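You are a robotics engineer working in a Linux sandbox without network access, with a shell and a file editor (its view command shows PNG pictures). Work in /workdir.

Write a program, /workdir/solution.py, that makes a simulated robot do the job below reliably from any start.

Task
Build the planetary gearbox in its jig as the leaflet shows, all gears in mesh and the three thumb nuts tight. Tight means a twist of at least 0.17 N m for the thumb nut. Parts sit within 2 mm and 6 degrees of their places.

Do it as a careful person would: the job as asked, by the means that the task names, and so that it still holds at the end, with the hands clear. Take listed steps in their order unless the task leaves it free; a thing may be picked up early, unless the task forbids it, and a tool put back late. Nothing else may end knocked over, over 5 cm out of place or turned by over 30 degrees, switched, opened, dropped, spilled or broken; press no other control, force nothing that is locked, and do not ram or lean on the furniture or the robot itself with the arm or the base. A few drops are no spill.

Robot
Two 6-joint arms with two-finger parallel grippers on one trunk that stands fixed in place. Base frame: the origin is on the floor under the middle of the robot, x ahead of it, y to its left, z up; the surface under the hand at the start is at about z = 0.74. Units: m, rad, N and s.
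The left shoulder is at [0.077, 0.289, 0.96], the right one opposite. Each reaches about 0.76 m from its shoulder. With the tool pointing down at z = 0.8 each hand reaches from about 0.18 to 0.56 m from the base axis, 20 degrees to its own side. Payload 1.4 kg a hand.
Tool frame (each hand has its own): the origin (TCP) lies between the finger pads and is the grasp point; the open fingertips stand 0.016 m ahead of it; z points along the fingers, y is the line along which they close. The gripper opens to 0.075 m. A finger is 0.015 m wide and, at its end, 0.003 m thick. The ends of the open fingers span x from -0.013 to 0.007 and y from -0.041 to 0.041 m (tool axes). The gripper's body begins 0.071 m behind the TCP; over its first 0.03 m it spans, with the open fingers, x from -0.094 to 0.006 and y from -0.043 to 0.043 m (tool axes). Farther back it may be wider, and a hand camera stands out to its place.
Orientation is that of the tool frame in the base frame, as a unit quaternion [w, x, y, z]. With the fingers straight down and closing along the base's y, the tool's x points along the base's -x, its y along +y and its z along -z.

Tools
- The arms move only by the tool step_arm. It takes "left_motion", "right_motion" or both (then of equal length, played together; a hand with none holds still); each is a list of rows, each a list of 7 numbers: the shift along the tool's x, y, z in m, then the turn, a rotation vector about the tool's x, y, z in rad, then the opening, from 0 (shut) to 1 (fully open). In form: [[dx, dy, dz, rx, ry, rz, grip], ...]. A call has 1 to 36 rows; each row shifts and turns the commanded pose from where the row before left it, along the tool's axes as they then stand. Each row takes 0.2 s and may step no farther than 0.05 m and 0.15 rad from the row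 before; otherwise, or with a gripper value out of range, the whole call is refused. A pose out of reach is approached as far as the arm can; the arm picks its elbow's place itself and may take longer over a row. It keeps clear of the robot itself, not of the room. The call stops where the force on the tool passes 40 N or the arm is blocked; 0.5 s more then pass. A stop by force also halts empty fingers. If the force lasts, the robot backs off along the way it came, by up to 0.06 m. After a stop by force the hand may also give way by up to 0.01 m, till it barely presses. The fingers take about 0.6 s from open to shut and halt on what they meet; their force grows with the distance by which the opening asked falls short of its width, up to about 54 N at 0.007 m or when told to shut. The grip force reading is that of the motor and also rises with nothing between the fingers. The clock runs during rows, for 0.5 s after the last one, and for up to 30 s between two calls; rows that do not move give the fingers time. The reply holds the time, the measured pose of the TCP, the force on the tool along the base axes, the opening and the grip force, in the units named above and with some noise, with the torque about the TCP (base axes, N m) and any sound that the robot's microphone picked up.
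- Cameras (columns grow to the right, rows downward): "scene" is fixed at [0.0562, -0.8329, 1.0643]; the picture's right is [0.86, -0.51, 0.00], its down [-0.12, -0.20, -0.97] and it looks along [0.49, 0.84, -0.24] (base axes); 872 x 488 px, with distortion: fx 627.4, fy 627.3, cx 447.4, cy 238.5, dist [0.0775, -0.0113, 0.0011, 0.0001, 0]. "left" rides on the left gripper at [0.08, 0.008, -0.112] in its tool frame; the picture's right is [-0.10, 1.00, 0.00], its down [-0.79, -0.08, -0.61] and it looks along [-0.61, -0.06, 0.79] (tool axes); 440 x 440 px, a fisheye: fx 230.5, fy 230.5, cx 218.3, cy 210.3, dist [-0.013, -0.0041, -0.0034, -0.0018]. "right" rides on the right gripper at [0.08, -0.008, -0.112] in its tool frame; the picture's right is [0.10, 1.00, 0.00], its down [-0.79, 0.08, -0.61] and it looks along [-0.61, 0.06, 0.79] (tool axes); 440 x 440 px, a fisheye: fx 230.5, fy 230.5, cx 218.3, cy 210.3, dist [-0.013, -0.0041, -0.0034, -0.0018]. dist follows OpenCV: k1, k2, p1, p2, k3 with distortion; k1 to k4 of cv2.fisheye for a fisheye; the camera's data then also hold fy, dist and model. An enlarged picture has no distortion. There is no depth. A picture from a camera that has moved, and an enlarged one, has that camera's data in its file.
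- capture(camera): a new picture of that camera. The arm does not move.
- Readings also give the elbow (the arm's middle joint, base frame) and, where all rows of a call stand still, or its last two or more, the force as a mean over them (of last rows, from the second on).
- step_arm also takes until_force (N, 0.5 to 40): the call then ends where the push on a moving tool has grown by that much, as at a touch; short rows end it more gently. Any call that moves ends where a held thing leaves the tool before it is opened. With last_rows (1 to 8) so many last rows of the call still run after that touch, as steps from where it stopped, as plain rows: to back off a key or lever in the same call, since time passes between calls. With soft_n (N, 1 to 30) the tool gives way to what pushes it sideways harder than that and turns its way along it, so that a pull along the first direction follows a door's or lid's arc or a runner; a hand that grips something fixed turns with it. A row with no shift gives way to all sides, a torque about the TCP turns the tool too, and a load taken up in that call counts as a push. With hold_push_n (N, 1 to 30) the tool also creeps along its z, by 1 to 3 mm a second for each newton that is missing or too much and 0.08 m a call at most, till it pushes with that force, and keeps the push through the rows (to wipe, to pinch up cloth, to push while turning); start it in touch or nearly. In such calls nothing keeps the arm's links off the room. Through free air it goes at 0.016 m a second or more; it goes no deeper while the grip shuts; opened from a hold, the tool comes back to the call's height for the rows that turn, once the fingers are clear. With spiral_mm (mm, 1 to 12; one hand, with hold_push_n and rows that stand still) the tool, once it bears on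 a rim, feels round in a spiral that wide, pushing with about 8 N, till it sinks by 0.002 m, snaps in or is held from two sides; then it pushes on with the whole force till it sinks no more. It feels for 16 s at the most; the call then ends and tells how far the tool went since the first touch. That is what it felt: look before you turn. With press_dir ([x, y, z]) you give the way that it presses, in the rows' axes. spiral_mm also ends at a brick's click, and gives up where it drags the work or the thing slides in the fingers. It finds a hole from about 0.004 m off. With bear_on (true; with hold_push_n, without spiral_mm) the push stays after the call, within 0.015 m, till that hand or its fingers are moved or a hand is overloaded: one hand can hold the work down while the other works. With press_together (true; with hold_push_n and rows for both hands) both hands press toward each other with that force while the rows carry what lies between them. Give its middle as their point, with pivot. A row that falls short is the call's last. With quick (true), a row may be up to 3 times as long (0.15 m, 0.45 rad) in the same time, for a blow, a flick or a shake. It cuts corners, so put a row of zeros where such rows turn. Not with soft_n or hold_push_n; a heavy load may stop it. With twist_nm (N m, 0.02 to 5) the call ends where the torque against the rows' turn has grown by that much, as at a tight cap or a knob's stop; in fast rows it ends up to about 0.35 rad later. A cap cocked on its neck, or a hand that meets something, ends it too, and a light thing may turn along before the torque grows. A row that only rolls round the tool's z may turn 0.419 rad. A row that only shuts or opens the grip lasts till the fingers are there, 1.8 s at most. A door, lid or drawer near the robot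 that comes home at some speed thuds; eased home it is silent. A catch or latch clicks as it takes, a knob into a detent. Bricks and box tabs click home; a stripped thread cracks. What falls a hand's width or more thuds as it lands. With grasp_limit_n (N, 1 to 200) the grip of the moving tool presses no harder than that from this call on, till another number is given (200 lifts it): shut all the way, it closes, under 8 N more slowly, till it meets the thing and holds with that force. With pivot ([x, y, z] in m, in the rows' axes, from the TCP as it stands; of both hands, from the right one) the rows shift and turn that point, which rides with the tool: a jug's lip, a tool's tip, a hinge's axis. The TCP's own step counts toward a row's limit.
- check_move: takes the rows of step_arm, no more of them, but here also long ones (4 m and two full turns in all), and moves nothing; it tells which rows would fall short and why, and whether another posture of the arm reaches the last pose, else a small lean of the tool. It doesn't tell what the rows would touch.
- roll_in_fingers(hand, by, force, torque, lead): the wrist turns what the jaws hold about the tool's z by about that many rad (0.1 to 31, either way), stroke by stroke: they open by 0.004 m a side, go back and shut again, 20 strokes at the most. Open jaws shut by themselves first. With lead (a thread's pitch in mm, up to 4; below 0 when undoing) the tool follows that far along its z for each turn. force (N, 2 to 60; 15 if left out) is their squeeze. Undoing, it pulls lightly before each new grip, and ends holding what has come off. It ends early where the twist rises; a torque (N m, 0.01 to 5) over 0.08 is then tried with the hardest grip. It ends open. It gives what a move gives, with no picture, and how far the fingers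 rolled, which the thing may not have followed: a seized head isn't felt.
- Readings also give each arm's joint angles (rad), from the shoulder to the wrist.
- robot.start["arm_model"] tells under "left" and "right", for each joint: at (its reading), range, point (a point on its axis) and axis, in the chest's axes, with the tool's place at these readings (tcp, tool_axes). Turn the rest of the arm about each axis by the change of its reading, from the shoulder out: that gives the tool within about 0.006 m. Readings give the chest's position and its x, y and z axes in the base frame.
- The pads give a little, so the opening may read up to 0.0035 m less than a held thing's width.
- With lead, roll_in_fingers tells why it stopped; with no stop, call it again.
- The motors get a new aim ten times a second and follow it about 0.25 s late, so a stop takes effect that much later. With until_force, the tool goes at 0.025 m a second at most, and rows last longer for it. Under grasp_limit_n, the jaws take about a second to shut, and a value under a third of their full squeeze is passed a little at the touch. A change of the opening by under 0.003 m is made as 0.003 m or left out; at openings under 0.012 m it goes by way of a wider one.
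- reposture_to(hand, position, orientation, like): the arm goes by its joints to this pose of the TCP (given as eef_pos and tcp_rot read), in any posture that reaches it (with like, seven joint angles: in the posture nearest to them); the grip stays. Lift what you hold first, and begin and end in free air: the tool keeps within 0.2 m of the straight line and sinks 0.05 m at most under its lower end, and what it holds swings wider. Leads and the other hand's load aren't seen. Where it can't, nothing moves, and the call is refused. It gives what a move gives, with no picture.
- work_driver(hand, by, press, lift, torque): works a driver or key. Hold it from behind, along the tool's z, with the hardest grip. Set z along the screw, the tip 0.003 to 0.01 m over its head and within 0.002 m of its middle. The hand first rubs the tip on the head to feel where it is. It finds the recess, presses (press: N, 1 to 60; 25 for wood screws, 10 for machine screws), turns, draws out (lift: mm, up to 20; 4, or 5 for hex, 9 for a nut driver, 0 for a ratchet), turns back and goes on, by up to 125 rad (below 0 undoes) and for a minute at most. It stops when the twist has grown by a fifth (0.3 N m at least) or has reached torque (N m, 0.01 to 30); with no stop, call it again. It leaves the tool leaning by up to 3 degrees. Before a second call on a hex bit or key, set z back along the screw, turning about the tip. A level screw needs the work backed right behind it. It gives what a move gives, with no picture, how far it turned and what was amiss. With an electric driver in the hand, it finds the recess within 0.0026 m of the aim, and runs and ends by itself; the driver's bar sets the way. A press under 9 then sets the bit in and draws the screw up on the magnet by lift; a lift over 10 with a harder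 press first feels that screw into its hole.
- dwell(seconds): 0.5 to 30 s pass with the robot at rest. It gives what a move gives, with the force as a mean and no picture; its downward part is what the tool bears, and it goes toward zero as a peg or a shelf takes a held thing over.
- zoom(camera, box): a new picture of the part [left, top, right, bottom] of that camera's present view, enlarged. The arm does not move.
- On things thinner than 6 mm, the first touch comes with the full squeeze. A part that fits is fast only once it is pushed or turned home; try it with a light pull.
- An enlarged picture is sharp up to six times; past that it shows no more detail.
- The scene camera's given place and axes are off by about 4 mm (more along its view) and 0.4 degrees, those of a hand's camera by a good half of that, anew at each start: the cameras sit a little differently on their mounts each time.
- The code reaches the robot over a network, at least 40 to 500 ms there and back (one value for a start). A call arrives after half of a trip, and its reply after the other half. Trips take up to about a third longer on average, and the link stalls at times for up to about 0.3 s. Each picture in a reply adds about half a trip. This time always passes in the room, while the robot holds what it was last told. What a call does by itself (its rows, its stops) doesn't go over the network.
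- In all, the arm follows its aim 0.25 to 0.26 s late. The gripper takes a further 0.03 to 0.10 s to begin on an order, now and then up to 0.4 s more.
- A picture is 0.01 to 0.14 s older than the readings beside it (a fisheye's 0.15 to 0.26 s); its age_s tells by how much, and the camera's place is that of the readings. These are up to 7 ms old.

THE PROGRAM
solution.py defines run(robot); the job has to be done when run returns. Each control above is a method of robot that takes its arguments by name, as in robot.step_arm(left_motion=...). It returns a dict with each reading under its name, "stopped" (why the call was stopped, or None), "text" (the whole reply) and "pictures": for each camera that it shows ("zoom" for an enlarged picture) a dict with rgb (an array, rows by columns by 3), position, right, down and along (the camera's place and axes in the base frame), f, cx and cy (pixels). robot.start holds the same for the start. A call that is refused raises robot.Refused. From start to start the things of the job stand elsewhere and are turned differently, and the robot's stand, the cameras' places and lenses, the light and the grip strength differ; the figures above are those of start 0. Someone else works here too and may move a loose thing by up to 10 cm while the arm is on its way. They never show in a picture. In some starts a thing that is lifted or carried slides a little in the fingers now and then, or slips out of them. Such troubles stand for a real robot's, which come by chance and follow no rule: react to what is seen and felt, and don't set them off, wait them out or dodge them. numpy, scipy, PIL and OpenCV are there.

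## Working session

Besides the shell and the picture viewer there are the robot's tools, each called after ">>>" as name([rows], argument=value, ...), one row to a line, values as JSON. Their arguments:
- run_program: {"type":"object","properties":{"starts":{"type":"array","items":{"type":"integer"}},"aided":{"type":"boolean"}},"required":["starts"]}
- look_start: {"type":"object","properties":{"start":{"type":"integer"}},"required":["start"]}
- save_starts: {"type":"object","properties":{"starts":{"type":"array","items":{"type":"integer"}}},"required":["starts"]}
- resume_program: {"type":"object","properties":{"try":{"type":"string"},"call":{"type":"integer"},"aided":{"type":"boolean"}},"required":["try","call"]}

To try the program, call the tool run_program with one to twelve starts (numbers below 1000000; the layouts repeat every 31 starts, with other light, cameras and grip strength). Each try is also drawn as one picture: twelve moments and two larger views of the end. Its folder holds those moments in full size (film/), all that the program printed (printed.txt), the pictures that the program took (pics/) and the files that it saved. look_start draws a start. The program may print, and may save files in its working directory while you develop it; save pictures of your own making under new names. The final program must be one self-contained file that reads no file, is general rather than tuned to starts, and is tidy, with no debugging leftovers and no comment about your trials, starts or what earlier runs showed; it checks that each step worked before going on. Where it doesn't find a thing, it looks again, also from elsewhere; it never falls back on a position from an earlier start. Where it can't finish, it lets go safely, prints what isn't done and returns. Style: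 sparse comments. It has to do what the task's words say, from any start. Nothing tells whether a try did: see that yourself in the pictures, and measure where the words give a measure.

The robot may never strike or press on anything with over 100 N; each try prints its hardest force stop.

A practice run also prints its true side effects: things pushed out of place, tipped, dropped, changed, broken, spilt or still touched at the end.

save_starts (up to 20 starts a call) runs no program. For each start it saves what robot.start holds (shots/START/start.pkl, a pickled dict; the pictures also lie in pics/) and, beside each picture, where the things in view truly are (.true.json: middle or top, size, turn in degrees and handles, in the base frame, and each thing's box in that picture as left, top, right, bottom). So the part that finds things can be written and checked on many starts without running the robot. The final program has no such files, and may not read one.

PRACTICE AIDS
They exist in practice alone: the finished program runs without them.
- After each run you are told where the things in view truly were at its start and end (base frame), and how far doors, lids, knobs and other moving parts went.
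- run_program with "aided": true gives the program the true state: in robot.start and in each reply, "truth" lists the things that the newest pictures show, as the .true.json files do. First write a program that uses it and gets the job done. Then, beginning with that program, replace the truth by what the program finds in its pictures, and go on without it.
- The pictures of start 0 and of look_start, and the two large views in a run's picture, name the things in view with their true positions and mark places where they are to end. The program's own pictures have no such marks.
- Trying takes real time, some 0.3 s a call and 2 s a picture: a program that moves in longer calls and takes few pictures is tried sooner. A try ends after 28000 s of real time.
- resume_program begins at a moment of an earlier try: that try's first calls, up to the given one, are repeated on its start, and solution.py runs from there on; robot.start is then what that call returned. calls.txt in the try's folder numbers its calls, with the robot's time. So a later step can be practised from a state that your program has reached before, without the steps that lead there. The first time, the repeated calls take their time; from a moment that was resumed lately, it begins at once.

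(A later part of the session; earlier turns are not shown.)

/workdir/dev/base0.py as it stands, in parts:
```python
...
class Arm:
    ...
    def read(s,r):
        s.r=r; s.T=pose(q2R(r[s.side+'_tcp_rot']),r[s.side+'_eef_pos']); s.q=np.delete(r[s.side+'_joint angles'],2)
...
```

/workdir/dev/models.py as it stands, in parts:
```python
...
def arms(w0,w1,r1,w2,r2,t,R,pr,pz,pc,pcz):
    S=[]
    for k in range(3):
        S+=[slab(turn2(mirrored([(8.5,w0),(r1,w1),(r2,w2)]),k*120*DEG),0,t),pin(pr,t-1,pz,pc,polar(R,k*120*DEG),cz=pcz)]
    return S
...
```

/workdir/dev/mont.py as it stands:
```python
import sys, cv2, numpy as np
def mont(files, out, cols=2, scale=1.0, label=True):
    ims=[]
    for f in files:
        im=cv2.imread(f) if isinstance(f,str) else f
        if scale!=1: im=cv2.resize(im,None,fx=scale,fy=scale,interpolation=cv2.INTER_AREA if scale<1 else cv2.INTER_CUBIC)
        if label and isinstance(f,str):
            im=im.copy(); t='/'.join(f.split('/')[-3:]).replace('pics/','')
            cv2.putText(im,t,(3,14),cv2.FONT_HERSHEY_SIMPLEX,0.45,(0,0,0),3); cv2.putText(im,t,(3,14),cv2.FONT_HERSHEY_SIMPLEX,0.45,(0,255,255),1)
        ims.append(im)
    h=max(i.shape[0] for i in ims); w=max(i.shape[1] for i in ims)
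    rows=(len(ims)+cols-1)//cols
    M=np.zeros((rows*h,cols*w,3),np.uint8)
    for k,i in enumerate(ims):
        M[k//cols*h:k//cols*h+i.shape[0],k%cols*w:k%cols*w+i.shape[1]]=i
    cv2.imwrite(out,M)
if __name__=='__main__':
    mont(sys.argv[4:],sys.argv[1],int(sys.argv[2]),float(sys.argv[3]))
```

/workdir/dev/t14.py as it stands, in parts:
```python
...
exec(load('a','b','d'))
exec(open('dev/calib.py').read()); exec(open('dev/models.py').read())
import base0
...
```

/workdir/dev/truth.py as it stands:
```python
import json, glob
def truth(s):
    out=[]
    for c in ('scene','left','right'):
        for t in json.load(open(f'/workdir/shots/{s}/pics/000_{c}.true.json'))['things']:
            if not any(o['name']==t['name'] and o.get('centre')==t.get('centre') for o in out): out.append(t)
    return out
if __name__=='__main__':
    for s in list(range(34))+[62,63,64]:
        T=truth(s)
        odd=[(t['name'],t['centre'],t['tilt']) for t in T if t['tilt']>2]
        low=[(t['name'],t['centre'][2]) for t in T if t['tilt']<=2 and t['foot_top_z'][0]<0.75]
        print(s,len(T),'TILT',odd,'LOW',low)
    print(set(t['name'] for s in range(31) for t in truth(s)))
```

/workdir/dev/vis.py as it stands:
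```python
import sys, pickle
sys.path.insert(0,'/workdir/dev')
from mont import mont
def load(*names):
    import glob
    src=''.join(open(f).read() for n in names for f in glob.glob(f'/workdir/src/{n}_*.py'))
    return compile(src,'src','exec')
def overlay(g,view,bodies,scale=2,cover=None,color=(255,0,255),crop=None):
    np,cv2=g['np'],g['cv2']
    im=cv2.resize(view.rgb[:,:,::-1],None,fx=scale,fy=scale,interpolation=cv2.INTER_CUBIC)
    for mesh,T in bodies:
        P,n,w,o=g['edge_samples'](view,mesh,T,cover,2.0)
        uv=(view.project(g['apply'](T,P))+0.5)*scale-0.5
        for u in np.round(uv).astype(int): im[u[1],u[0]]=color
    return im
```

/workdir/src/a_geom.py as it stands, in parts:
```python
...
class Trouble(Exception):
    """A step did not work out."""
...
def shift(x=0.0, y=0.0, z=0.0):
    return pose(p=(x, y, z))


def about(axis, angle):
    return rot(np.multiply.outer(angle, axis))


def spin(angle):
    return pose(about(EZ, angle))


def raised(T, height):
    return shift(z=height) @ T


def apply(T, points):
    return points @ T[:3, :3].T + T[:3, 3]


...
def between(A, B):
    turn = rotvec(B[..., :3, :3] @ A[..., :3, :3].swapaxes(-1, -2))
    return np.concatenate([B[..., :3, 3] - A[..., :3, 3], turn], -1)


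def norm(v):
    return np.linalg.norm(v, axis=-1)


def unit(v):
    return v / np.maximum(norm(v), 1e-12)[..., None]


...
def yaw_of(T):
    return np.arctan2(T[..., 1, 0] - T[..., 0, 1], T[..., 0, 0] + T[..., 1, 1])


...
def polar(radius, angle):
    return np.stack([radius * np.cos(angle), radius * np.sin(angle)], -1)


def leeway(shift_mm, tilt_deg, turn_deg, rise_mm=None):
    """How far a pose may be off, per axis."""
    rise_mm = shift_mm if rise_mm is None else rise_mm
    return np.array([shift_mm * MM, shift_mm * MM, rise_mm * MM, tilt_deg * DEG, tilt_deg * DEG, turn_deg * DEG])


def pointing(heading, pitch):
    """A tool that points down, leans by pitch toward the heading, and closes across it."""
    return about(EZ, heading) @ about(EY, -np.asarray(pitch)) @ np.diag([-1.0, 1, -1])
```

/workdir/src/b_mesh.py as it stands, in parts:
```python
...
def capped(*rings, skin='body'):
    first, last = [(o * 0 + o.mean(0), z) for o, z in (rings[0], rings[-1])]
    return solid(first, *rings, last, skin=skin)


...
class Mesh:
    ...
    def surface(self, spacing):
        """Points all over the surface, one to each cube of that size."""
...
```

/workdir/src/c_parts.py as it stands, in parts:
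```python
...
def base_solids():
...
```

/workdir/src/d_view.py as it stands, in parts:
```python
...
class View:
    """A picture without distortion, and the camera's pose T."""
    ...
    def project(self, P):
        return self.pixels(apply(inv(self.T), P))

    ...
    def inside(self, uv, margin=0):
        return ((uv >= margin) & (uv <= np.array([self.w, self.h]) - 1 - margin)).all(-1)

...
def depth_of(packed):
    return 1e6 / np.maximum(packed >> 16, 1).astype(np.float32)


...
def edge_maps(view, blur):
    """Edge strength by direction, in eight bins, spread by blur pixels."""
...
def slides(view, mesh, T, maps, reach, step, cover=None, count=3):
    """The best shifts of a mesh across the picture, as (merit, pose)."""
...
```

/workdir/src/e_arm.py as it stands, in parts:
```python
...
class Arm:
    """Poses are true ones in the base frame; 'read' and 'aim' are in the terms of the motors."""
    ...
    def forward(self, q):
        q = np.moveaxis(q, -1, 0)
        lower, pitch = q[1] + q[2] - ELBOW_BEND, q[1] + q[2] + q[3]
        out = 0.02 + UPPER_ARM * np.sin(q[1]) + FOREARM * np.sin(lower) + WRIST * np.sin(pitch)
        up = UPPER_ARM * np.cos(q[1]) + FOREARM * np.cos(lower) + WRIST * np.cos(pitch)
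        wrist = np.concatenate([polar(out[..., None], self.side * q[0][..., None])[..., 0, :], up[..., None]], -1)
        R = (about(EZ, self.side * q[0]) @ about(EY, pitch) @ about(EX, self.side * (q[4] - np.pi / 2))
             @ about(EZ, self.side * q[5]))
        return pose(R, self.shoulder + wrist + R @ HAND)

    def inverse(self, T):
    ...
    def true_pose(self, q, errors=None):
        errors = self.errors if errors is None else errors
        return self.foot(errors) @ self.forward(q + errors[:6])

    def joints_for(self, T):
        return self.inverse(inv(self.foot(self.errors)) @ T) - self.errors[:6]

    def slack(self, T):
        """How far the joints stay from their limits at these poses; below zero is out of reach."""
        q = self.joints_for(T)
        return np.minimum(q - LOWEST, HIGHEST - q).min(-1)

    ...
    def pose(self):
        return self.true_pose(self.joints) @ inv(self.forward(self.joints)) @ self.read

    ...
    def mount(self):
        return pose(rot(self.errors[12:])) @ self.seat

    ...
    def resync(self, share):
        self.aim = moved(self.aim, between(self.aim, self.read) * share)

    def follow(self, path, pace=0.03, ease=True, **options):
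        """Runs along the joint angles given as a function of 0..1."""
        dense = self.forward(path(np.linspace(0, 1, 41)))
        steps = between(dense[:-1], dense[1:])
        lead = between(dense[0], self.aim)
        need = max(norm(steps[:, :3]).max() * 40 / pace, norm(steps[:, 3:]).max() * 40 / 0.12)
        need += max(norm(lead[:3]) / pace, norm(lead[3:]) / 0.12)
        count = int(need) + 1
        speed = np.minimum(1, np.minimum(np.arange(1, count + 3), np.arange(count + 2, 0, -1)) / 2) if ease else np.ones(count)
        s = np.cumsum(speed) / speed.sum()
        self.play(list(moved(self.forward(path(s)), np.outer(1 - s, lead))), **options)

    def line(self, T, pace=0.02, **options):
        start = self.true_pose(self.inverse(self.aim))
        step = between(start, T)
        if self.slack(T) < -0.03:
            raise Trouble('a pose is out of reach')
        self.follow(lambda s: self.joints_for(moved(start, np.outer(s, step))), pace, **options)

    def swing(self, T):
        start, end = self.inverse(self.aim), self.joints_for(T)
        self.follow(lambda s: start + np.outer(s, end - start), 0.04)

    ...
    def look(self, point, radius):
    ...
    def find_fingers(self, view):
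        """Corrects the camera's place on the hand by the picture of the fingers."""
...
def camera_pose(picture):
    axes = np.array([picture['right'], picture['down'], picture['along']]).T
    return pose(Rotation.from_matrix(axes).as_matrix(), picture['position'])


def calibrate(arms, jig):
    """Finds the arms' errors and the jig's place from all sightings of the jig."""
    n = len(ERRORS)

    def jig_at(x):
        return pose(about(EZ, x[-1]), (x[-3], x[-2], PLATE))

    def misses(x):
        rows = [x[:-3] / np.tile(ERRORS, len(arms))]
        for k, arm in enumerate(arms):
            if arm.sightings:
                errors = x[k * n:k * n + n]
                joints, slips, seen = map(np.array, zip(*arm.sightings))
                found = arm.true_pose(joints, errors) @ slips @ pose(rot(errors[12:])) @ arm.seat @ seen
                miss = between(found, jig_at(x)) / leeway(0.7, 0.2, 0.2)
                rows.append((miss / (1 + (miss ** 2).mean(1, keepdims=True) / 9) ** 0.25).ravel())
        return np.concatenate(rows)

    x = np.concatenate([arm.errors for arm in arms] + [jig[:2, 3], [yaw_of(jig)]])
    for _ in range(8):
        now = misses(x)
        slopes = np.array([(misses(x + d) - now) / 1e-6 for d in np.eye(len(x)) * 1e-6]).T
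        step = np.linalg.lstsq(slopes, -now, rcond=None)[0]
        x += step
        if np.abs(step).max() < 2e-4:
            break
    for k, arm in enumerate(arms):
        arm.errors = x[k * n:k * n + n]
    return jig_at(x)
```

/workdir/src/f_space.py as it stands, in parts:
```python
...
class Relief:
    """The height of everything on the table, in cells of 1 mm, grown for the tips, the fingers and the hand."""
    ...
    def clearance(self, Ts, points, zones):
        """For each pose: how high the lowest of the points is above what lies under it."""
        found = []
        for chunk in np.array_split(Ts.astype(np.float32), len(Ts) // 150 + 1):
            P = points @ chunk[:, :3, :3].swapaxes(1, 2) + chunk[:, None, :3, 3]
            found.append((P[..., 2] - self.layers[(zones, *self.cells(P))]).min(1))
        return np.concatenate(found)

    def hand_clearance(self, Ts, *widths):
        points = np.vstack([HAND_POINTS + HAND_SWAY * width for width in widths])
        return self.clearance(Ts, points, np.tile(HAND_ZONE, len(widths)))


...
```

```bash
cd /workdir; python - <<'EOF'
s=open('src/e_arm.py').read()
s=s.replace("np.concatenate([polar(out[..., None], self.side * q[0][..., None])[..., 0, :], up[..., None]], -1)","np.concatenate([polar(out, self.side * q[0]), up[..., None]], -1)")
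open('src/e_arm.py','w').write(s)
EOF
cat > src/g_bench.py <<'EOF'


# ---------------------------------------------------------------- the bench: what is where, and moving over it

class Bench:
    def __init__(self, robot):
        self.robot = robot
        self.arms = [Arm(robot, 'left'), Arm(robot, 'right')]
        self.jig = shift(0.52, 0, PLATE)
        self.loose, self.built, self.clutter = [], [], []
        self.ground = None

    def other(self, arm):
        return self.arms[arm is self.arms[0]]

    def lay_ground(self):
        x, y = np.meshgrid(np.arange(1000, dtype=np.float32) * MM, np.arange(1600, dtype=np.float32) * MM - 0.8, indexing='ij')
        back = inv(self.jig).astype(np.float32)
        u, v = (back[k, 0] * x + back[k, 1] * y + back[k, 3] for k in (0, 1))
        self.ground = np.where((np.abs(u) < 0.14) & (np.abs(v) < 0.36), BOARD, TABLE).astype(np.float32)
        leaflet = (u > 0.14) & (np.abs(v) < 0.25)
        self.ground[leaflet] = np.minimum(TABLE + (u[leaflet] - 0.14) * 1.6, 1.0)
        self.ground[x < 0.11] = 1.3

    def relief(self, *without):
        clouds = [apply(self.jig, BASE_CLOUD)] + self.clutter
        clouds += [apply(p.T, p.kind.cloud) for p in self.loose if p not in without]
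        clouds += [apply(self.jig @ p.T, p.kind.cloud) for p in self.built if p not in without]
        return Relief(self.ground, clouds)

    def clear(self, arm, Ts, relief):
        """How high the hand and its load stay above everything at these poses."""
        room = relief.hand_clearance(Ts, arm.opening if arm.load is None else arm.width)
        if arm.load:
            points = apply(arm.in_hand, arm.load.kind.cloud[::15])
            room = np.minimum(room, relief.clearance(Ts, points, np.full(len(points), 2)))
        return room

    def travel(self, arm, T, relief=None):
        """Rises, crosses over and comes down to T."""
        relief = relief or self.relief()
        self.park(self.other(arm), relief)
        self.cross(arm, T, relief)

    def cross(self, arm, T, relief):
        here = arm.true_pose(arm.inverse(arm.aim))
        for level in np.arange(min(here[2, 3], T[2, 3]), 1.1, 0.015):
            ends = [raised(P, max(0, level - P[2, 3])) for P in (here, T)]
            start, end = (arm.joints_for(P) for P in ends)
            way = np.array([arm.true_pose(start + (end - start) * s) for s in np.linspace(0, 1, 25)])
            if self.clear(arm, way, relief).min() > min(0.014, *self.clear(arm, np.array([raised(here, 0.02), raised(T, 0.02)]), relief)):
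                break
        if ends[0][2, 3] > here[2, 3] + 2 * MM:
            arm.line(ends[0], 0.03)
        arm.swing(ends[1])
        if ends[1][2, 3] > T[2, 3]:
            arm.line(T, 0.03)
        arm.resync(1 if norm(between(arm.aim, arm.read)[:3]) > 4 * MM else 0.3)

    def park(self, arm, relief=None):
        home = pose(pointing(0, 0), (0.27, -0.44 * arm.side, 1.0))
        if norm(between(arm.pose, home)[:3]) > 0.06:
            self.cross(arm, home, relief or self.relief())

    def viewpoints(self, arm, point, distance, relief, leans=(0,), margin=0.02):
        """Poses from which the camera sees the point clear of the fingers, with their costs."""
        facing = np.arctan2(*(point - arm.shoulder)[1::-1])
        grid = np.array(list(itertools.product(np.arange(-100, 101, 20), np.arange(-14, 50, 7), leans))) * DEG
        R = pointing(facing + grid[:, 0], grid[:, 1]) @ about(EX, grid[:, 2])
        Ts = pose(R, point - R @ (arm.mount[:3, 3] + distance * unit(np.array([-0.14, 0, 1]))))
        Ts = Ts[arm.slack(Ts) > 0.1]
        if len(Ts):
            Ts = Ts[relief.hand_clearance(Ts, SPAN) > margin]
        sight = unit((Ts @ arm.mount)[:, :3, 3] - point)
        return Ts, sight, 0.1 / arm.slack(Ts) + 3 * (1 - sight[:, 2])

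    def view_of(self, point, distance, radius, unlike=(), arms=None):
        """Goes to a good place to see the point from, unlike the given views, and looks."""
        relief, options = self.relief(), []
        for arm in arms or self.arms:
            for farther in (0, 0.05, 0.12):
                Ts, sight, cost = self.viewpoints(arm, point, distance + farther, relief)
                for view in unlike:
                    cost += 4 * np.exp(-(1 - sight @ unit(view.T[:3, 3] - point)) / 0.08)
                cost += farther * 15 + norm(between(Ts, arm.pose) * (2, 2, 2, 0.3, 0.3, 0.3))
                options += [(c, arm, T) for c, T in zip(cost, Ts)]
        if not options:
            raise Trouble('no place to look from')
        _, arm, T = min(options, key=lambda o: o[0])
        arm.opening = SPAN
        self.travel(arm, T, relief)
        return arm, arm.look(point, radius)

    # the jig

    def hidden(self, view, arm, jig, without=(), base=False):
        """The depth of whatever may stand in front of a thing in this view."""
        bodies = [(p.mesh, jig @ p.T) for p in self.built if p not in without] + [(BASE, jig)] * base
        if arm.load and arm.load not in without:
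            bodies.append((arm.load.mesh, view.tool @ arm.in_hand))
        return np.minimum(view.hand, cv2.erode(depth_of(view.cover(bodies)), np.ones((3, 3))))

    def fit_jig(self, arm, view, starts, reach):
        cover, maps = self.hidden(view, arm, self.jig), edge_maps(view, 2.5)
        found = sorted((c for T in starts for c in slides(view, BASE, T, maps, reach, 3, cover)), key=lambda c: -c[0])
        fits = [fit([view], BASE, T, leeway(20, 5, 5), (14, 10, 6, 3), [cover]) for _, T in found[:4]]
        return max(fits, key=lambda f: f.score, default=Fit(self.jig, 0, 0, None))

    def note_jig(self, arm, view, T):
        arm.sightings.append((view.joints, view.slip, inv(view.T) @ T))
        self.jig = calibrate(self.arms, self.jig)

    def find_jig(self, arm):
        for k, y in enumerate((0, -0.1, 0.1, -0.2, 0.2)):
            middle = np.array([0.52, y - 0.03, PLATE])
            arm.opening = SPAN
            arm.swing(pose(pointing(0.6 * arm.side, 0.25), (0.41, middle[1] - 0.08 * arm.side, 0.99)))
            view = arm.look(middle, 0.2)
            turns = np.arange(-8, 9, 4) if k == 0 else np.arange(-45, 45, 5)
            starts = [pose(about(EZ, a * DEG), middle + (dx, dy, 0)) for a in turns for dx in (-0.06, 0.06) for dy in (-0.07, 0.07)]
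            found = self.fit_jig(arm, view, starts, 60)
            found = max((fit([view], BASE, found.T @ spin(a * 90 * DEG), leeway(5, 2, 2), (6, 3), [view.hand]) for a in range(4)),
                        key=lambda f: f.score)
            if found.score > 0.5:
                self.jig = found.T
                return self.note_jig(arm, view, found.T)
        raise Trouble('the jig is not to be seen')

    def learn_arm(self, arm):
        """Looks at the jig in many postures, which tells where the arm's readings are off."""
        self.park(self.other(arm))
        self.find_jig(arm)
        self.lay_ground()
        relief = self.relief()
        Ts = np.concatenate([self.viewpoints(arm, self.jig[:3, 3], d, relief, (-22, 0, 22), 0.06)[0] for d in (0.27, 0.33)])
        joints, chosen = arm.joints_for(Ts), [arm.joints]
        for _ in range(7):
            chosen.append(joints[np.argmax(norm(joints[:, None] - np.array(chosen)).min(1))])
        chosen, fingers_seen = chosen[1:], False
        while chosen:
            q = chosen.pop(int(np.argmin(norm(np.array(chosen) - arm.joints))))
            arm.opening = SPAN if fingers_seen else 0.045
            self.cross(arm, arm.true_pose(q), relief)
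            if not fingers_seen:
                fingers_seen = arm.find_fingers(arm.look(apply(arm.pose, EZ * -0.004), 0.05))
            view = arm.look(self.jig[:3, 3], 0.125)
            found = self.fit_jig(arm, view, [self.jig @ spin(a * DEG) for a in (-3, 0, 3)], 48)
            if found.score > 0.5:
                self.note_jig(arm, view, found.T)
        if len(arm.sightings) < 4 or not fingers_seen:
            raise Trouble('the %s camera shows too little' % arm.name)

    def tiles(self):
        return [apply(self.jig, np.array([x, y, BOARD - PLATE]))
                for k, y in enumerate((-0.42, -0.21, 0, 0.21, 0.42)) for x in (-0.12, 0.09)[::(-1) ** k]]


BASE_CLOUD = BASE.surface(1.5 * MM)
EOF
cat > dev/hook.py <<'EOF'

# ---- development hooks
import pickle, time, os
DBG=dict(views=[],notes=[])
def say(*a):
    print('[%6.1f]'%NOW[0],*[np.round(x,2) if isinstance(x,(np.ndarray,float,np.floating)) else x for x in a],flush=True)
NOW=[0.0]
np.set_printoptions(suppress=True,linewidth=200)
_take=Arm.take
def take(self,reply):
    _take(self,reply); NOW[0]=reply['time']; self.reply=reply
    if reply['stopped']: say('STOP',reply['stopped'])
    extra=[l for l in reply['text'].split('\n') if l and not l.startswith(('time','left_','right_','chest'))]
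    if extra: say('TEXT',extra)
Arm.take=take
def slim(v): return {k:x for k,x in v.__dict__.items() if k not in('soft','hand','hiders')}
def mm6(d): return np.r_[d[:3]*1e3,d[3:]/DEG]
EOF
cat > dev/exp4.py <<'EOF'
def run(robot):
    b=Bench(robot); b.lay_ground()
    for arm in b.arms:
        t=time.process_time(); b.learn_arm(arm)
        say(arm.name,len(arm.sightings),arm.errors[:6]/DEG,mm6(arm.errors[6:12]),arm.errors[12:]/DEG,(arm.seat-arm.given_mount)[:3,3]*1e3,'cpu',time.process_time()-t)
    for arm in b.arms:
        M=np.array([mm6(between(arm.true_pose(q)@s@arm.mount@x,b.jig)) for q,s,x in arm.sightings]); say('resid',M.std(0))
    say(b.jig[:3,3]*1e3,yaw_of(b.jig)/DEG)
    V=[]
    for P in b.tiles():
        arm,v=b.view_of(P,0.33,0.145); V.append(dict(slim(v),arm=arm.name,width=arm.width))
    pickle.dump(dict(views=V,jig=b.jig),open('log.pkl','wb'))
    say('cpu',time.process_time())
EOF
cat > dev/build.sh <<'EOF'
#!/bin/bash
cd /workdir; cat src/[a-y]_*.py "$@" > solution.py; python -c "import ast;ast.parse(open('solution.py').read())"
EOF
chmod +x dev/build.sh; dev/build.sh dev/hook.py dev/exp4.py
```

```text
(no output)
```

>>> run_program(starts=[19])

```text
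start 19: the program ran to its end; ended at 96 s after 57 calls; force stops 0; side effects: none; picture: runs/009_start19/film.png
truly, at the start (base frame, m): output bearing middle [0.515, -0.192, 0.758], turned -90.0 degrees; output carrier middle [0.644, -0.248, 0.772], turned 112.0 degrees; middle carrier middle [0.53, -0.277, 0.77], turned -110.0 degrees; middle sun gear middle [0.437, -0.106, 0.768], turned -28.0 degrees; input sun gear middle [0.411, -0.268, 0.77], turned 134.0 degrees; planet gear middle [0.449, 0.096, 0.76], turned 170.0 degrees; planet gear middle [0.437, 0.045, 0.76], turned -112.0 degrees; planet gear middle [0.502, 0.019, 0.76], turned -114.0 degrees; planet gear middle [0.417, 0.145, 0.76], turned 177.0 degrees; planet gear middle [0.407, 0.289, 0.746], turned -154.0 degrees; planet gear middle [0.412, 0.24, 0.76], turned 23.0 degrees; ring gear middle [0.608, 0.264, 0.764], turned -58.0 degrees; ring gear middle [0.606, 0.069, 0.764], turned -94.0 degrees; gearbox spider middle [0.613, -0.358, 0.767], turned -82.0 degrees; hand crank middle [0.52, -0.373, 0.768], turned 111.0 degrees; thumb nut middle [0.441, -0.42, 0.761], turned -62.0 degrees
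truly, at the end (base frame, m): output bearing middle [0.515, -0.192, 0.758], turned -90.0 degrees; output carrier middle [0.644, -0.248, 0.772], turned 112.0 degrees; middle carrier middle [0.53, -0.277, 0.77], turned -110.0 degrees; middle sun gear middle [0.437, -0.106, 0.768], turned -28.0 degrees; input sun gear middle [0.411, -0.268, 0.77], turned 134.0 degrees; planet gear middle [0.449, 0.096, 0.76], turned 170.0 degrees; planet gear middle [0.437, 0.045, 0.76], turned -112.0 degrees; planet gear middle [0.502, 0.019, 0.76], turned -114.0 degrees; planet gear middle [0.417, 0.145, 0.76], turned 177.0 degrees; planet gear middle [0.407, 0.289, 0.746], turned -154.0 degrees; planet gear middle [0.412, 0.24, 0.76], turned 23.0 degrees; ring gear middle [0.608, 0.264, 0.764], turned -58.0 degrees; ring gear middle [0.606, 0.069, 0.764], turned -94.0 degrees; gearbox spider middle [0.613, -0.358, 0.767], turned -82.0 degrees; hand crank middle [0.52, -0.373, 0.768], turned 111.0 degrees; thumb nut middle [0.441, -0.42, 0.761], turned -62.0 degrees
175, -0.175]"]
[  15.4] TEXT ["left joints allow a turn about the tool's z of: [0.349, -3.665]"]
[  19.5] TEXT ["left joints allow a turn about the tool's z of: [1.571, -2.618]"]
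[  23.3] TEXT ["left joints allow a turn about the tool's z of: [3.142, -1.047]"]
[  25.6] TEXT ["left joints allow a turn about the tool's z of: [2.793, -1.396]"]
[  28.9] TEXT ["left joints allow a turn about the tool's z of: [0.175, -0.175]"]
[  28.9] left 8 [-0.02  0.74  0.24  3.   -0.3  -3.25] [ 0.01  0.01 -0.71  0.42 -0.51  0.  ] [ 0.24 -0.11  0.14] [ 1.37 -0.9  -2.03] cpu 2.17
[  34.1] TEXT ["left joints allow a turn about the tool's z of: [1.571, -2.618]"]
[  37.5] TEXT ["right joints allow a turn about the tool's z of: [2.269, -1.92]"]
[  41.3] TEXT ["right joints allow a turn about the tool's z of: [1.222, -0.175]"]
[  44.0] TEXT ["right joints allow a turn about the tool's z of: [0.349, -3.665]"]
[  47.3] TEXT ["right joints allow a turn about the tool's z of: [0.0, -1.047]"]
[  51.0] TEXT ["right joints allow a turn about the tool's z of: [1.396, -2.618]"]
[  54.7] TEXT ["right joints allow a turn about the tool's z of: [3.142, -1.047]"]
[  58.5] TEXT ["right joints allow a turn about the tool's z of: [3.665, -0.524]"]
[  61.8] TEXT ["right joints allow a turn about the tool's z of: [4.014, 0.0]"]
[  61.8] right 8 [ 0.69  0.3   0.05  1.98  0.3  -1.71] [-0.3   1.15 -1.45 -0.29 -0.33  0.  ] [0.06 0.05 0.15] [ 3.16 -0.8  -3.54] cpu 2.21
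[  61.8] resid [1.41 1.26 1.29 0.22 0.13 0.28]
[  61.8] resid [1.21 0.88 0.85 0.17 0.18 0.22]
[  61.8] [529.34 -76.43 778.  ] 0.24
[  65.6] TEXT ["right joints allow a turn about the tool's z of: [3.491, -0.698]"]
[  69.5] TEXT ["right joints allow a turn about the tool's z of: [2.443, -1.745]"]
[  71.7] TEXT ["right joints allow a turn about the tool's z of: [2.443, -1.745]"]
[  73.7] TEXT ["right joints allow a turn about the tool's z of: [2.443, -1.745]"]
[  76.0] TEXT ["right joints allow a turn about the tool's z of: [2.094, -2.094]"]
[  78.2] TEXT ["right joints allow a turn about the tool's z of: [1.92, -2.094]"]
[  82.4] TEXT ["right joints allow a turn about the tool's z of: [2.618, -1.571]"]
[  86.0] TEXT ["left joints allow a turn about the tool's z of: [2.094, -1.92]"]
[  88.1] TEXT ["left joints allow a turn about the tool's z of: [2.094, -2.094]"]
[  91.5] TEXT ["left joints allow a turn about the tool's z of: [0.698, -3.491]"]
[  95.5] TEXT ["left joints allow a turn about the tool's z of: [1.745, -2.443]"]
[  95.5] cpu 5.9
```

```bash
cd /workdir; sed -i "s/not l.startswith(('time','left_','right_','chest'))/not l.startswith(('time','left_','right_','chest','left joints allow','right joints allow'))/" dev/hook.py; cat > dev/t17.py <<'EOF'
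from vis import *
exec(load('a','b','c','d'))
D=pickle.load(open(sys.argv[1]+'/log.pkl','rb'))
mont([v['rgb'][:,:,::-1] for v in D['views']],'dev/a.png',5,0.8)
for v in D['views']: print(v['arm'],v['f'],v['T'][:3,3].round(3),v['centre'])
EOF
python dev/t17.py runs/009_start19; head -5 runs/009_start19/printed.txt; ls runs/009_start19/pics | head -8; cat runs/009_start19/pics/$(ls runs/009_start19/pics | grep json | sed -n 5p)
```

```text
right 307.5 [ 0.424 -0.461  1.08 ] [229.  466.9]
right 313.2 [ 0.426 -0.501  1.022] [220.6 470.1]
right 308.5 [ 0.438 -0.357  1.02 ] [226.2 467. ]
right 309.4 [ 0.333 -0.322  1.072] [223.5 467.1]
right 310.4 [ 0.304 -0.146  1.062] [229.  469.8]
right 309.4 [ 0.439 -0.15   1.021] [223.5 467.1]
left 311.8 [0.431 0.192 1.022] [215. 470.]
left 308.1 [0.299 0.186 1.059] [212.2 467. ]
left 307.2 [0.404 0.306 1.082] [209.5 466.9]
left 310.9 [0.429 0.396 1.024] [212.3 469.9]
[   2.1] TEXT ["right joints allow a turn about the tool's z of: [2.793, -1.571]"]
[   5.7] TEXT ["left joints allow a turn about the tool's z of: [2.094, -2.094]"]
[   9.0] TEXT ["left joints allow a turn about the tool's z of: [1.396, -2.793]"]
[  12.4] TEXT ["left joints allow a turn about the tool's z of: [0.175, -0.175]"]
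[  15.4] TEXT ["left joints allow a turn about the tool's z of: [0.349, -3.665]"]
000_left.json
000_left.png
000_right.json
000_right.png
000_scene.json
000_scene.png
004_zoom.json
004_zoom.png
{"position": [0.5168, 0.1583, 0.9166], "right": [0.9727, 0.1933, -0.1287], "down": [0.1208, 0.0524, 0.9913], "along": [0.1983, -0.9797, 0.0277], "f": 568.7, "cx": 220.8, "cy": 229.6, "age_s": 0.175}
```

View /workdir/dev/a.png

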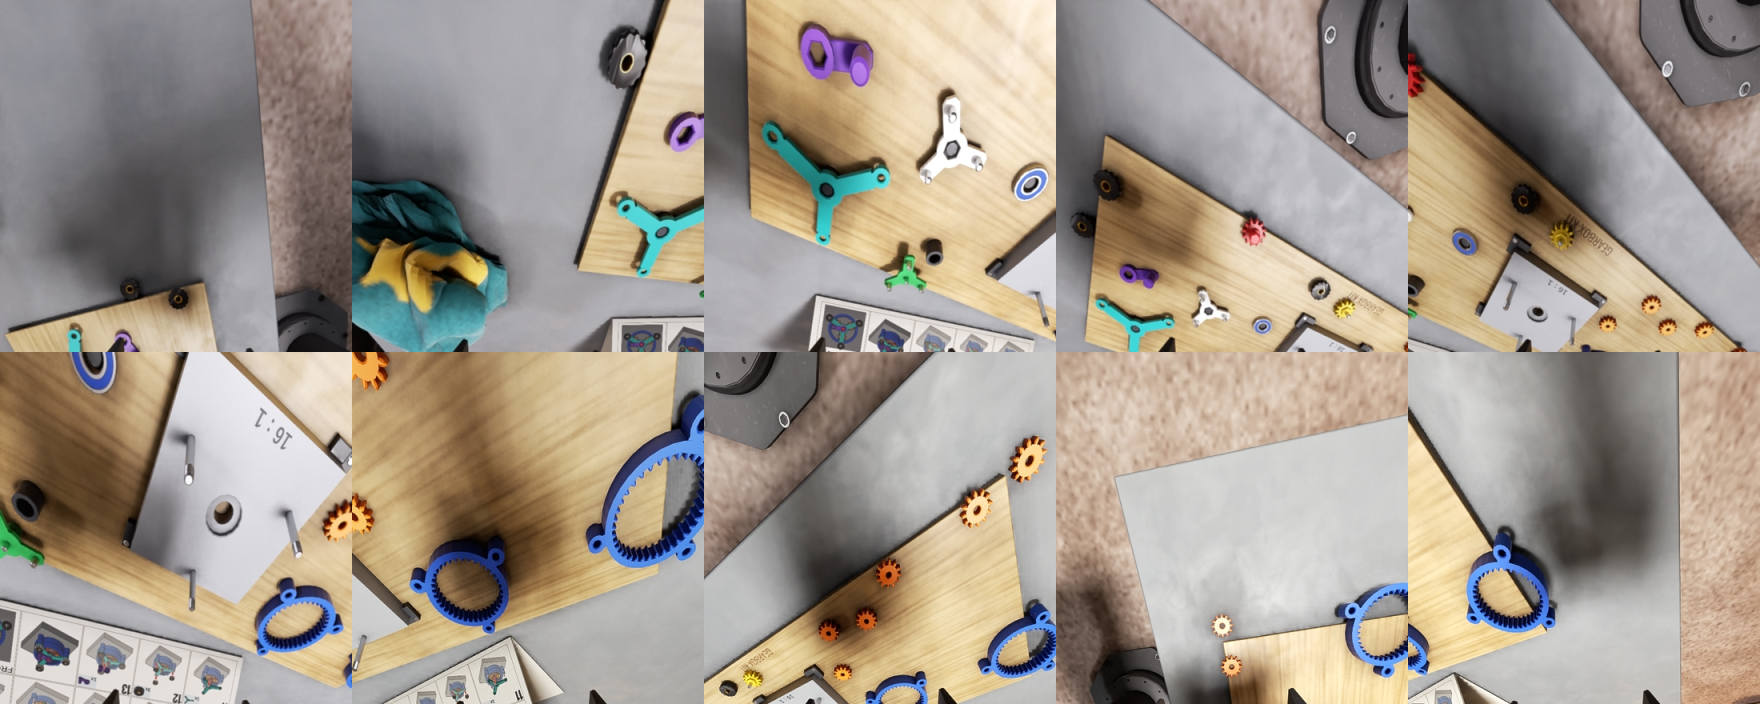

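```bash
cd /workdir; cat > dev/t18.py <<'EOF'
from vis import *
exec(load('a','b','c','d','e'))
import base0
def scene_view(s):
    p=pickle.load(open(f'shots/{s}/start.pkl','rb'))['pictures']['scene']
    K=np.array([[p['f'],0,p['cx']],[0,p.get('fy',p['f']),p['cy']],[0,0,1]]); K2=K.copy(); K2[1,1]=p['f']
    return View(cv2.undistort(p['rgb'],K,np.array(p['dist']),None,K2),p['f'],p['cx'],p['cy'],camera_pose(p))
from truth import truth
def tent(x0=180,d=75,h=190,y0=-160,y1=160):
    o=np.array([(x0,0),(x0+2*d,0),(x0+d+1,h),(x0+d-1,h)],float)
    r,sk=capped((o,-y1),(o,-y0))
    return Mesh([(r@np.array([[1,0,0],[0,0,1],[0,-1,0]])+(0,0,TABLE-PLATE),sk)])
if __name__=='__main__':
    ims=[]
    for s in (0,3,8,9,14,19,23,25,28):
        v=scene_view(s); mc=[t['centre'] for t in truth(s) if t['name']=='middle carrier'][0]
        J=shift(mc[0],mc[1]+0.2,PLATE)
        B=Mesh([box(-135,135,-350,350,-38,-24)])
        im=overlay(globals(),v,[(BASE,J),(B,J),(tent(),J)],1); cv2.putText(im,str(s),(5,25),0,0.8,(0,255,255),2); ims.append(im)
    mont(ims,'dev/a.png',3,0.75)
EOF
python dev/t18.py
```

```text
(no output)
```

View /workdir/dev/a.png

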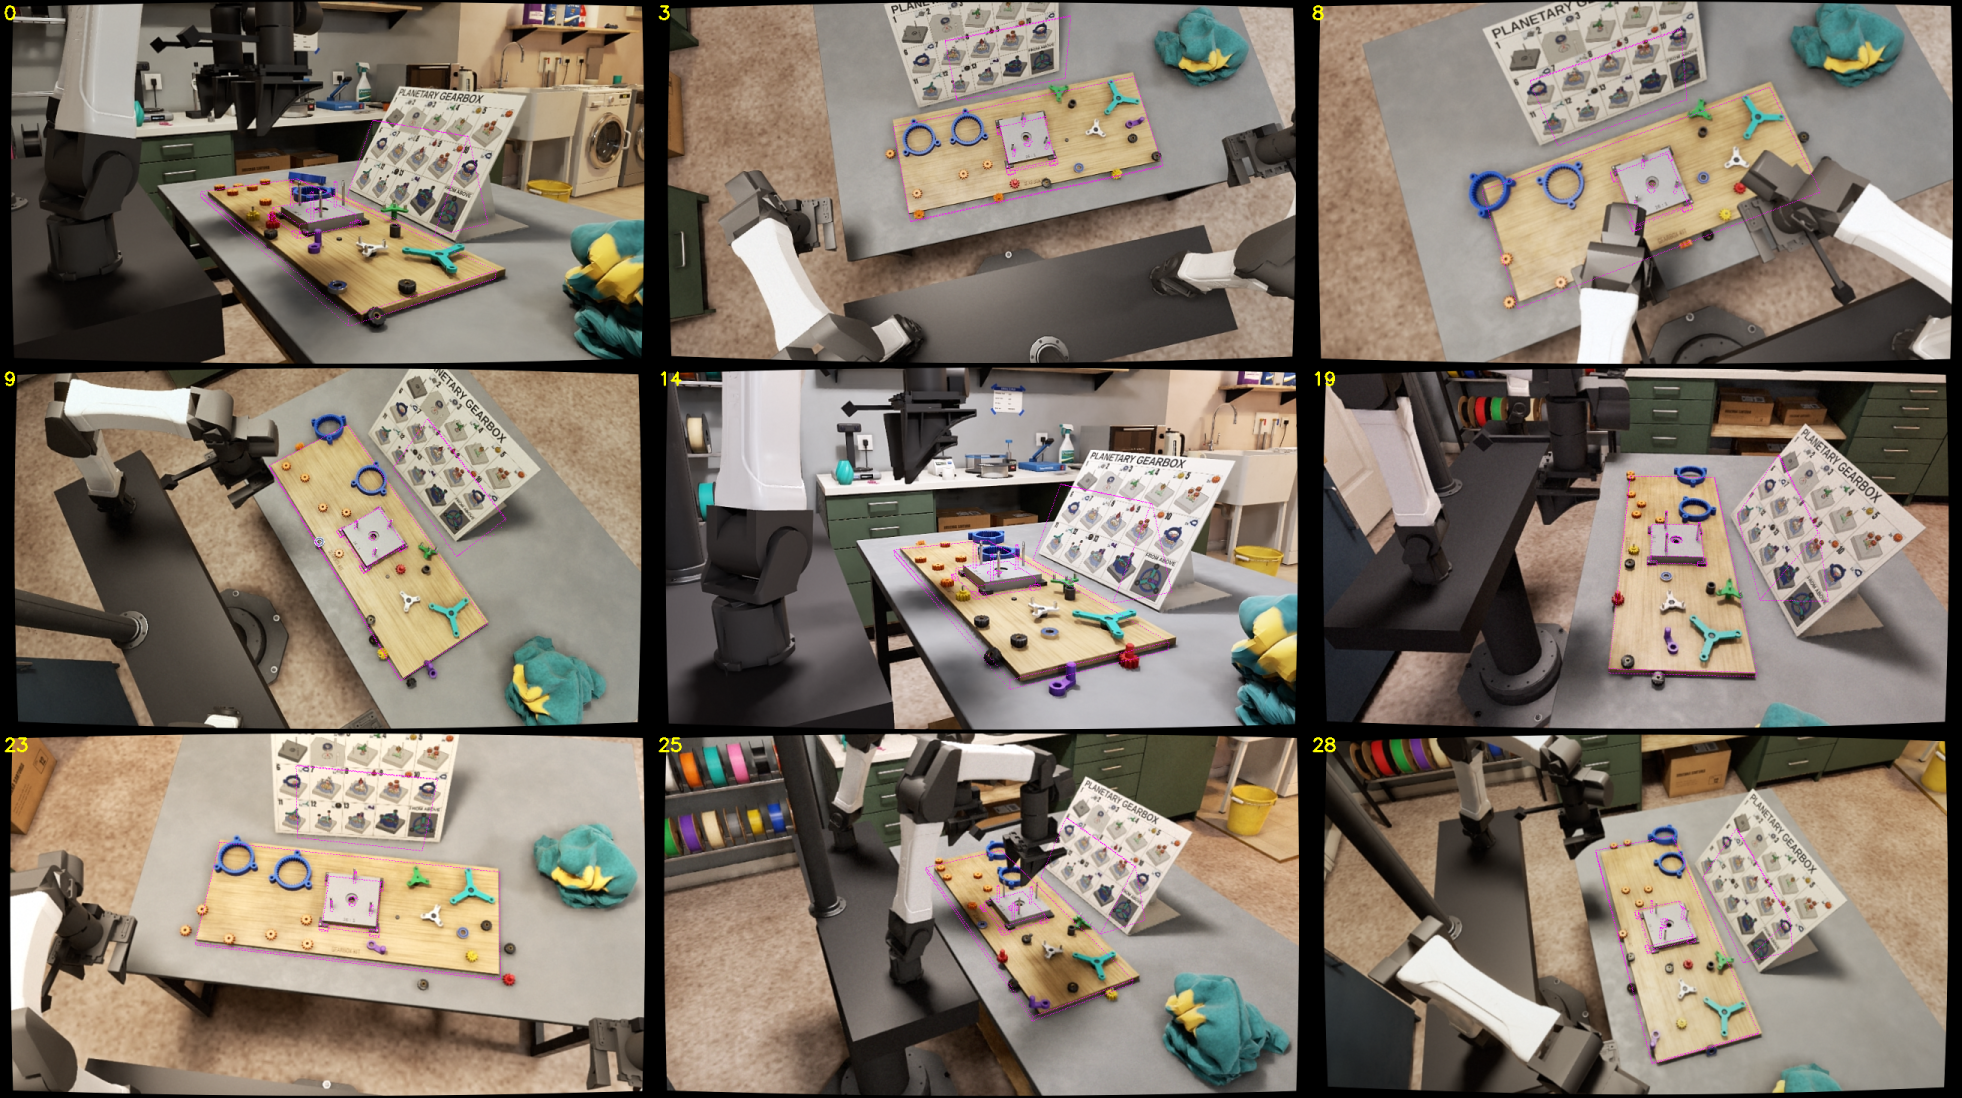

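```bash
cd /workdir; cat > dev/t19.py <<'EOF'
from t18 import *
exec(open('dev/calib.py').read())
def bench(bx0=-128,bx1=128,by0=-350,by1=350,x0=205,x1=350,h=255,y0=-205,y1=205):
    o=np.array([(x0,0),(x0+3,0),(x1+3,h),(x1,h)],float)
    r,sk=capped((o,-y1),(o,-y0))
    return Mesh(base_solids()+[box(bx0,bx1,by0,by1,-38,-24),(r@np.array([[1,0,0],[0,0,1],[0,-1,0]])+(0,0,TABLE-PLATE),'card')])
groups=[]
for s in (0,9,14,19,23,25,28,3,8,1,2,4,5,6,7):
    v=scene_view(s); mc=[t['centre'] for t in truth(s) if t['name']=='middle carrier'][0]
    J=shift(mc[0],mc[1]+0.2,PLATE); maps=edge_maps(v,2)
    f=max((fit([v],BASE,T,leeway(6,0.3,0.3),(6,3)) for _,T in slides(v,BASE,J,maps,20,1)),key=lambda f:f.score)
    if f.score>0.4: groups.append(dict(views=[v],T=f.T,sigma=leeway(1,0.05,0.05))); print(s,round(f.score,2),(f.T-J)[:3,3].round(4))
P=dict(bx0=-128,bx1=128,by0=-350,by1=350,x0=205,x1=350,h=255,y0=-205,y1=205)
for r in (14,8,4): P=calibrate(bench,P,groups,list(P),4,r)
m=bench(**P)
mont([overlay(globals(),G['views'][0],[(m,G['T'])],1) for G in groups[:4]],'dev/a.png',2,0.9)
EOF
OMP_NUM_THREADS=1 python dev/t19.py
```

```text
0 0.7 [ 0.0143 -0.008   0.0027]
9 0.7 [0.0048 0.0006 0.0016]
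14 0.74 [ 0.0131 -0.0043  0.0072]
19 0.69 [-0.0017 -0.0008  0.0011]
23 0.79 [0.0079 0.0024 0.0035]
25 0.65 [ 0.017  -0.0004  0.0111]
28 0.62 [ 0.0111 -0.0063 -0.0021]
3 0.75 [ 0.0162 -0.0001  0.004 ]
8 0.6 [ 0.0106 -0.0064  0.0046]
1 0.64 [ 0.0076 -0.0043 -0.0026]
4 0.73 [ 0.0054 -0.0017  0.0013]
5 0.63 [ 0.0101 -0.0034  0.0011]
6 0.71 [0.0138 0.0032 0.0034]
7 0.72 [0.0085 0.0012 0.002 ]
score 0.404 bx0=-133.14(0.07) bx1=132.30(0.09) by0=-350.09(0.12) by1=349.36(0.16) x0=193.55(0.11) x1=332.58(0.16) h=259.22(0.15) y0=-199.89(0.11) y1=204.65(0.14)
score 0.464 bx0=-133.78(0.07) bx1=133.43(0.09) by0=-349.70(0.12) by1=348.63(0.16) x0=191.08(0.11) x1=329.72(0.16) h=260.72(0.15) y0=-194.79(0.12) y1=202.99(0.15)
score 0.493 bx0=-133.88(0.07) bx1=133.92(0.09) by0=-349.33(0.12) by1=348.15(0.17) x0=191.11(0.12) x1=328.24(0.18) h=263.02(0.16) y0=-194.82(0.13) y1=204.26(0.17)
```

View /workdir/dev/a.png

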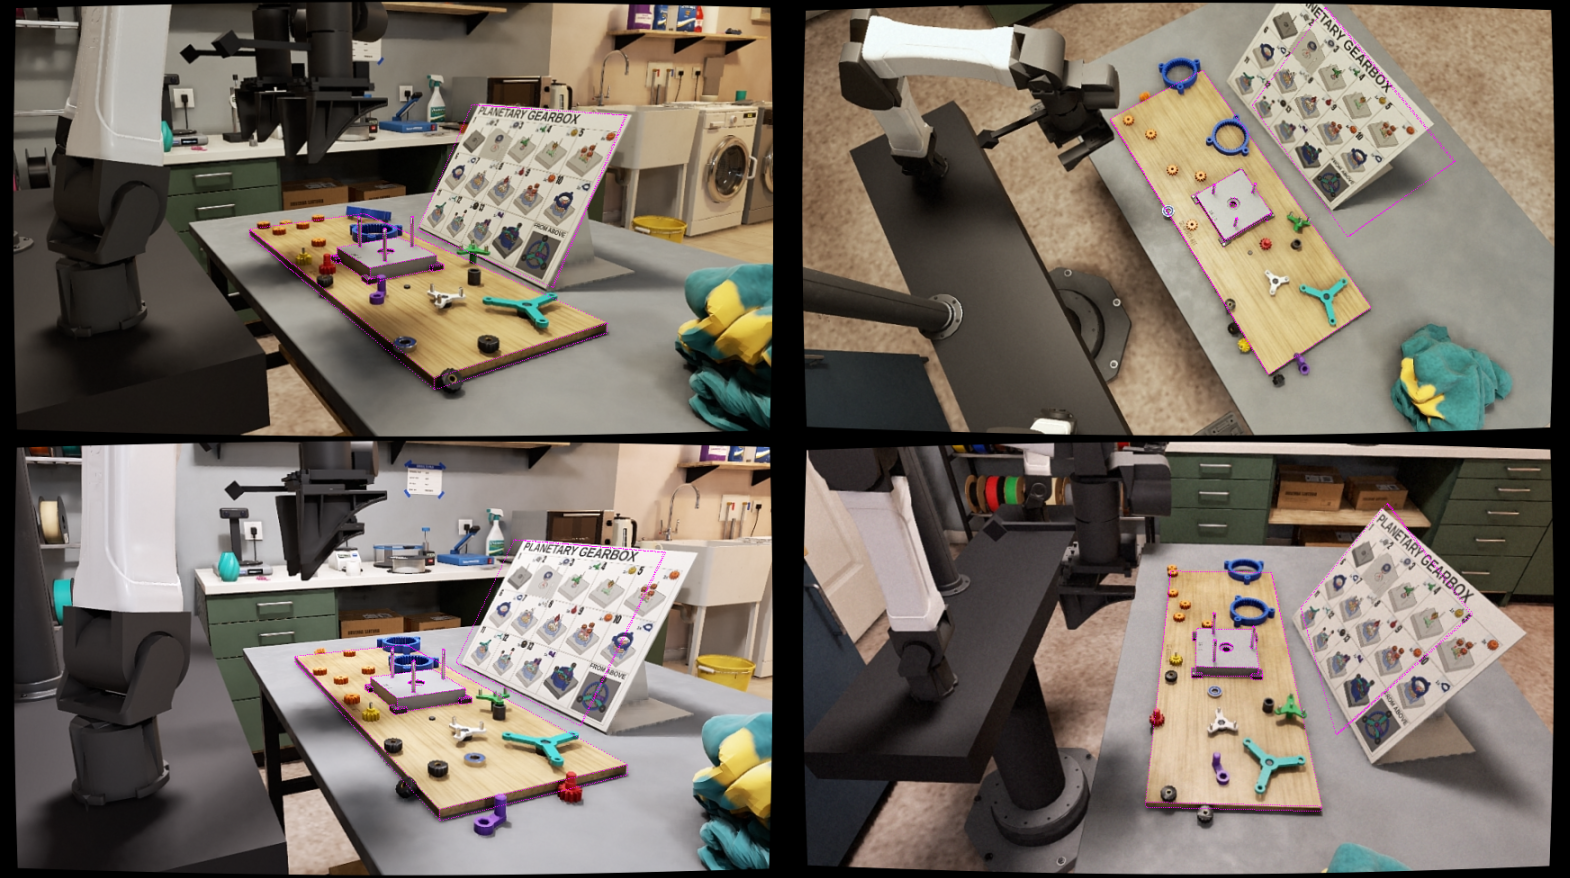

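```bash
cd /workdir; python - <<'EOF'
s=open('src/g_bench.py').read()
s=s.replace("(np.abs(u) < 0.14) & (np.abs(v) < 0.36)","(np.abs(u) < 0.135) & (np.abs(v) < 0.35)")
s=s.replace("""        leaflet = (u > 0.14) & (np.abs(v) < 0.25)
        self.ground[leaflet] = np.minimum(TABLE + (u[leaflet] - 0.14) * 1.6, 1.0)
        self.ground[x < 0.11] = 1.3""","""        leaflet = (u > 0.17) & (np.abs(v) < 0.27)
        self.ground[leaflet] = np.minimum(TABLE + (u[leaflet] - 0.17) * 1.9, 1.01)
        self.ground[x < 0.14] = 0.93
        self.ground[x < 0.08] = 1.3""")
s=s.replace("relief, (-22, 0, 22), 0.06)[0] for d in (0.27, 0.33)])","relief, (-15, 0, 15), 0.06)[0] for d in (0.25, 0.31)])\n        Ts = Ts[(Ts[:, 2, 2] < -0.75) & (arm.slack(Ts) > 0.2)]")
s=s.replace("for _ in range(7):","for _ in range(8):")
open('src/g_bench.py','w').write(s)
s=open('src/e_arm.py').read()
s=s.replace("""        speed = np.minimum(1, np.minimum(np.arange(1, count + 3), np.arange(count + 2, 0, -1)) / 2) if ease else np.ones(count)
""","""        speed = np.r_[0.5, np.ones(count), 0.5, 0.15, 0] if ease else np.ones(count)
""")
open('src/e_arm.py','w').write(s)
EOF
cat > dev/exp4.py <<'EOF'
class Spy:
    def __init__(s,r): s.r=r; s.start=r.start; s.Refused=r.Refused; s.truth=[]
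    def __getattr__(s,n):
        f=getattr(s.r,n)
        def g(**k):
            r=f(**k)
            if 'truth' in r: s.truth=r['truth']
            return r
        return g
def run(robot):
    robot=Spy(robot)
    b=Bench(robot); b.lay_ground()
    for arm in b.arms: b.learn_arm(arm)
    for arm in b.arms:
        M=np.array([mm6(between(arm.true_pose(q)@s@arm.mount@x,b.jig)) for q,s,x in arm.sightings]); say(len(M),'resid',M.std(0))
    V=[]; C=[]; things=list(robot.start['truth'])
    tiles=b.tiles(); done=[]
    mc=[t['centre'] for t in things if t['name']=='middle carrier'][0]
    off=b.jig[:3,3]-[mc[0]+0.01,mc[1]+0.1975,PLATE]
    for P in tiles:
        arm,v=b.view_of(P,0.33,0.145); V.append(dict(slim(v),arm=arm.name,width=arm.width))
        for t in robot.truth:
            if 'centre' in t and not any(o['name']==t['name'] and norm(np.array(o['centre'])-t['centre'])<0.005 for o in things): things.append(t)
        for i,t in enumerate(things):
            c=np.array(t['centre'])+off
            if i not in done and np.argmin(norm(np.array(tiles)-c))<len(V) and v.inside(v.project(c),10):
                w=arm.look(c,max(t['size'])*0.65+0.016); done.append(i); C.append(dict(t=t,views=[dict(slim(w),arm=arm.name,width=arm.width)]))
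    for c in C:
        t=c['t']
        if t['tilt']>5:
            class O: T=c['views'][0]['T']
            arm,w=b.view_of(np.array(t['centre'])+off,0.22,max(t['size'])*0.65+0.016,[O]); c['views'].append(dict(slim(w),arm=arm.name,width=arm.width))
    pickle.dump(dict(views=V,jig=b.jig,close=C,things=things,off=off,sight=[(a.sightings,a.seat,a.errors) for a in b.arms]),open('log.pkl','wb'))
    say('cpu',time.process_time(),len(things),len(C),off*1e3)
EOF
dev/build.sh dev/hook.py dev/exp4.py
```

```text
(no output)
```

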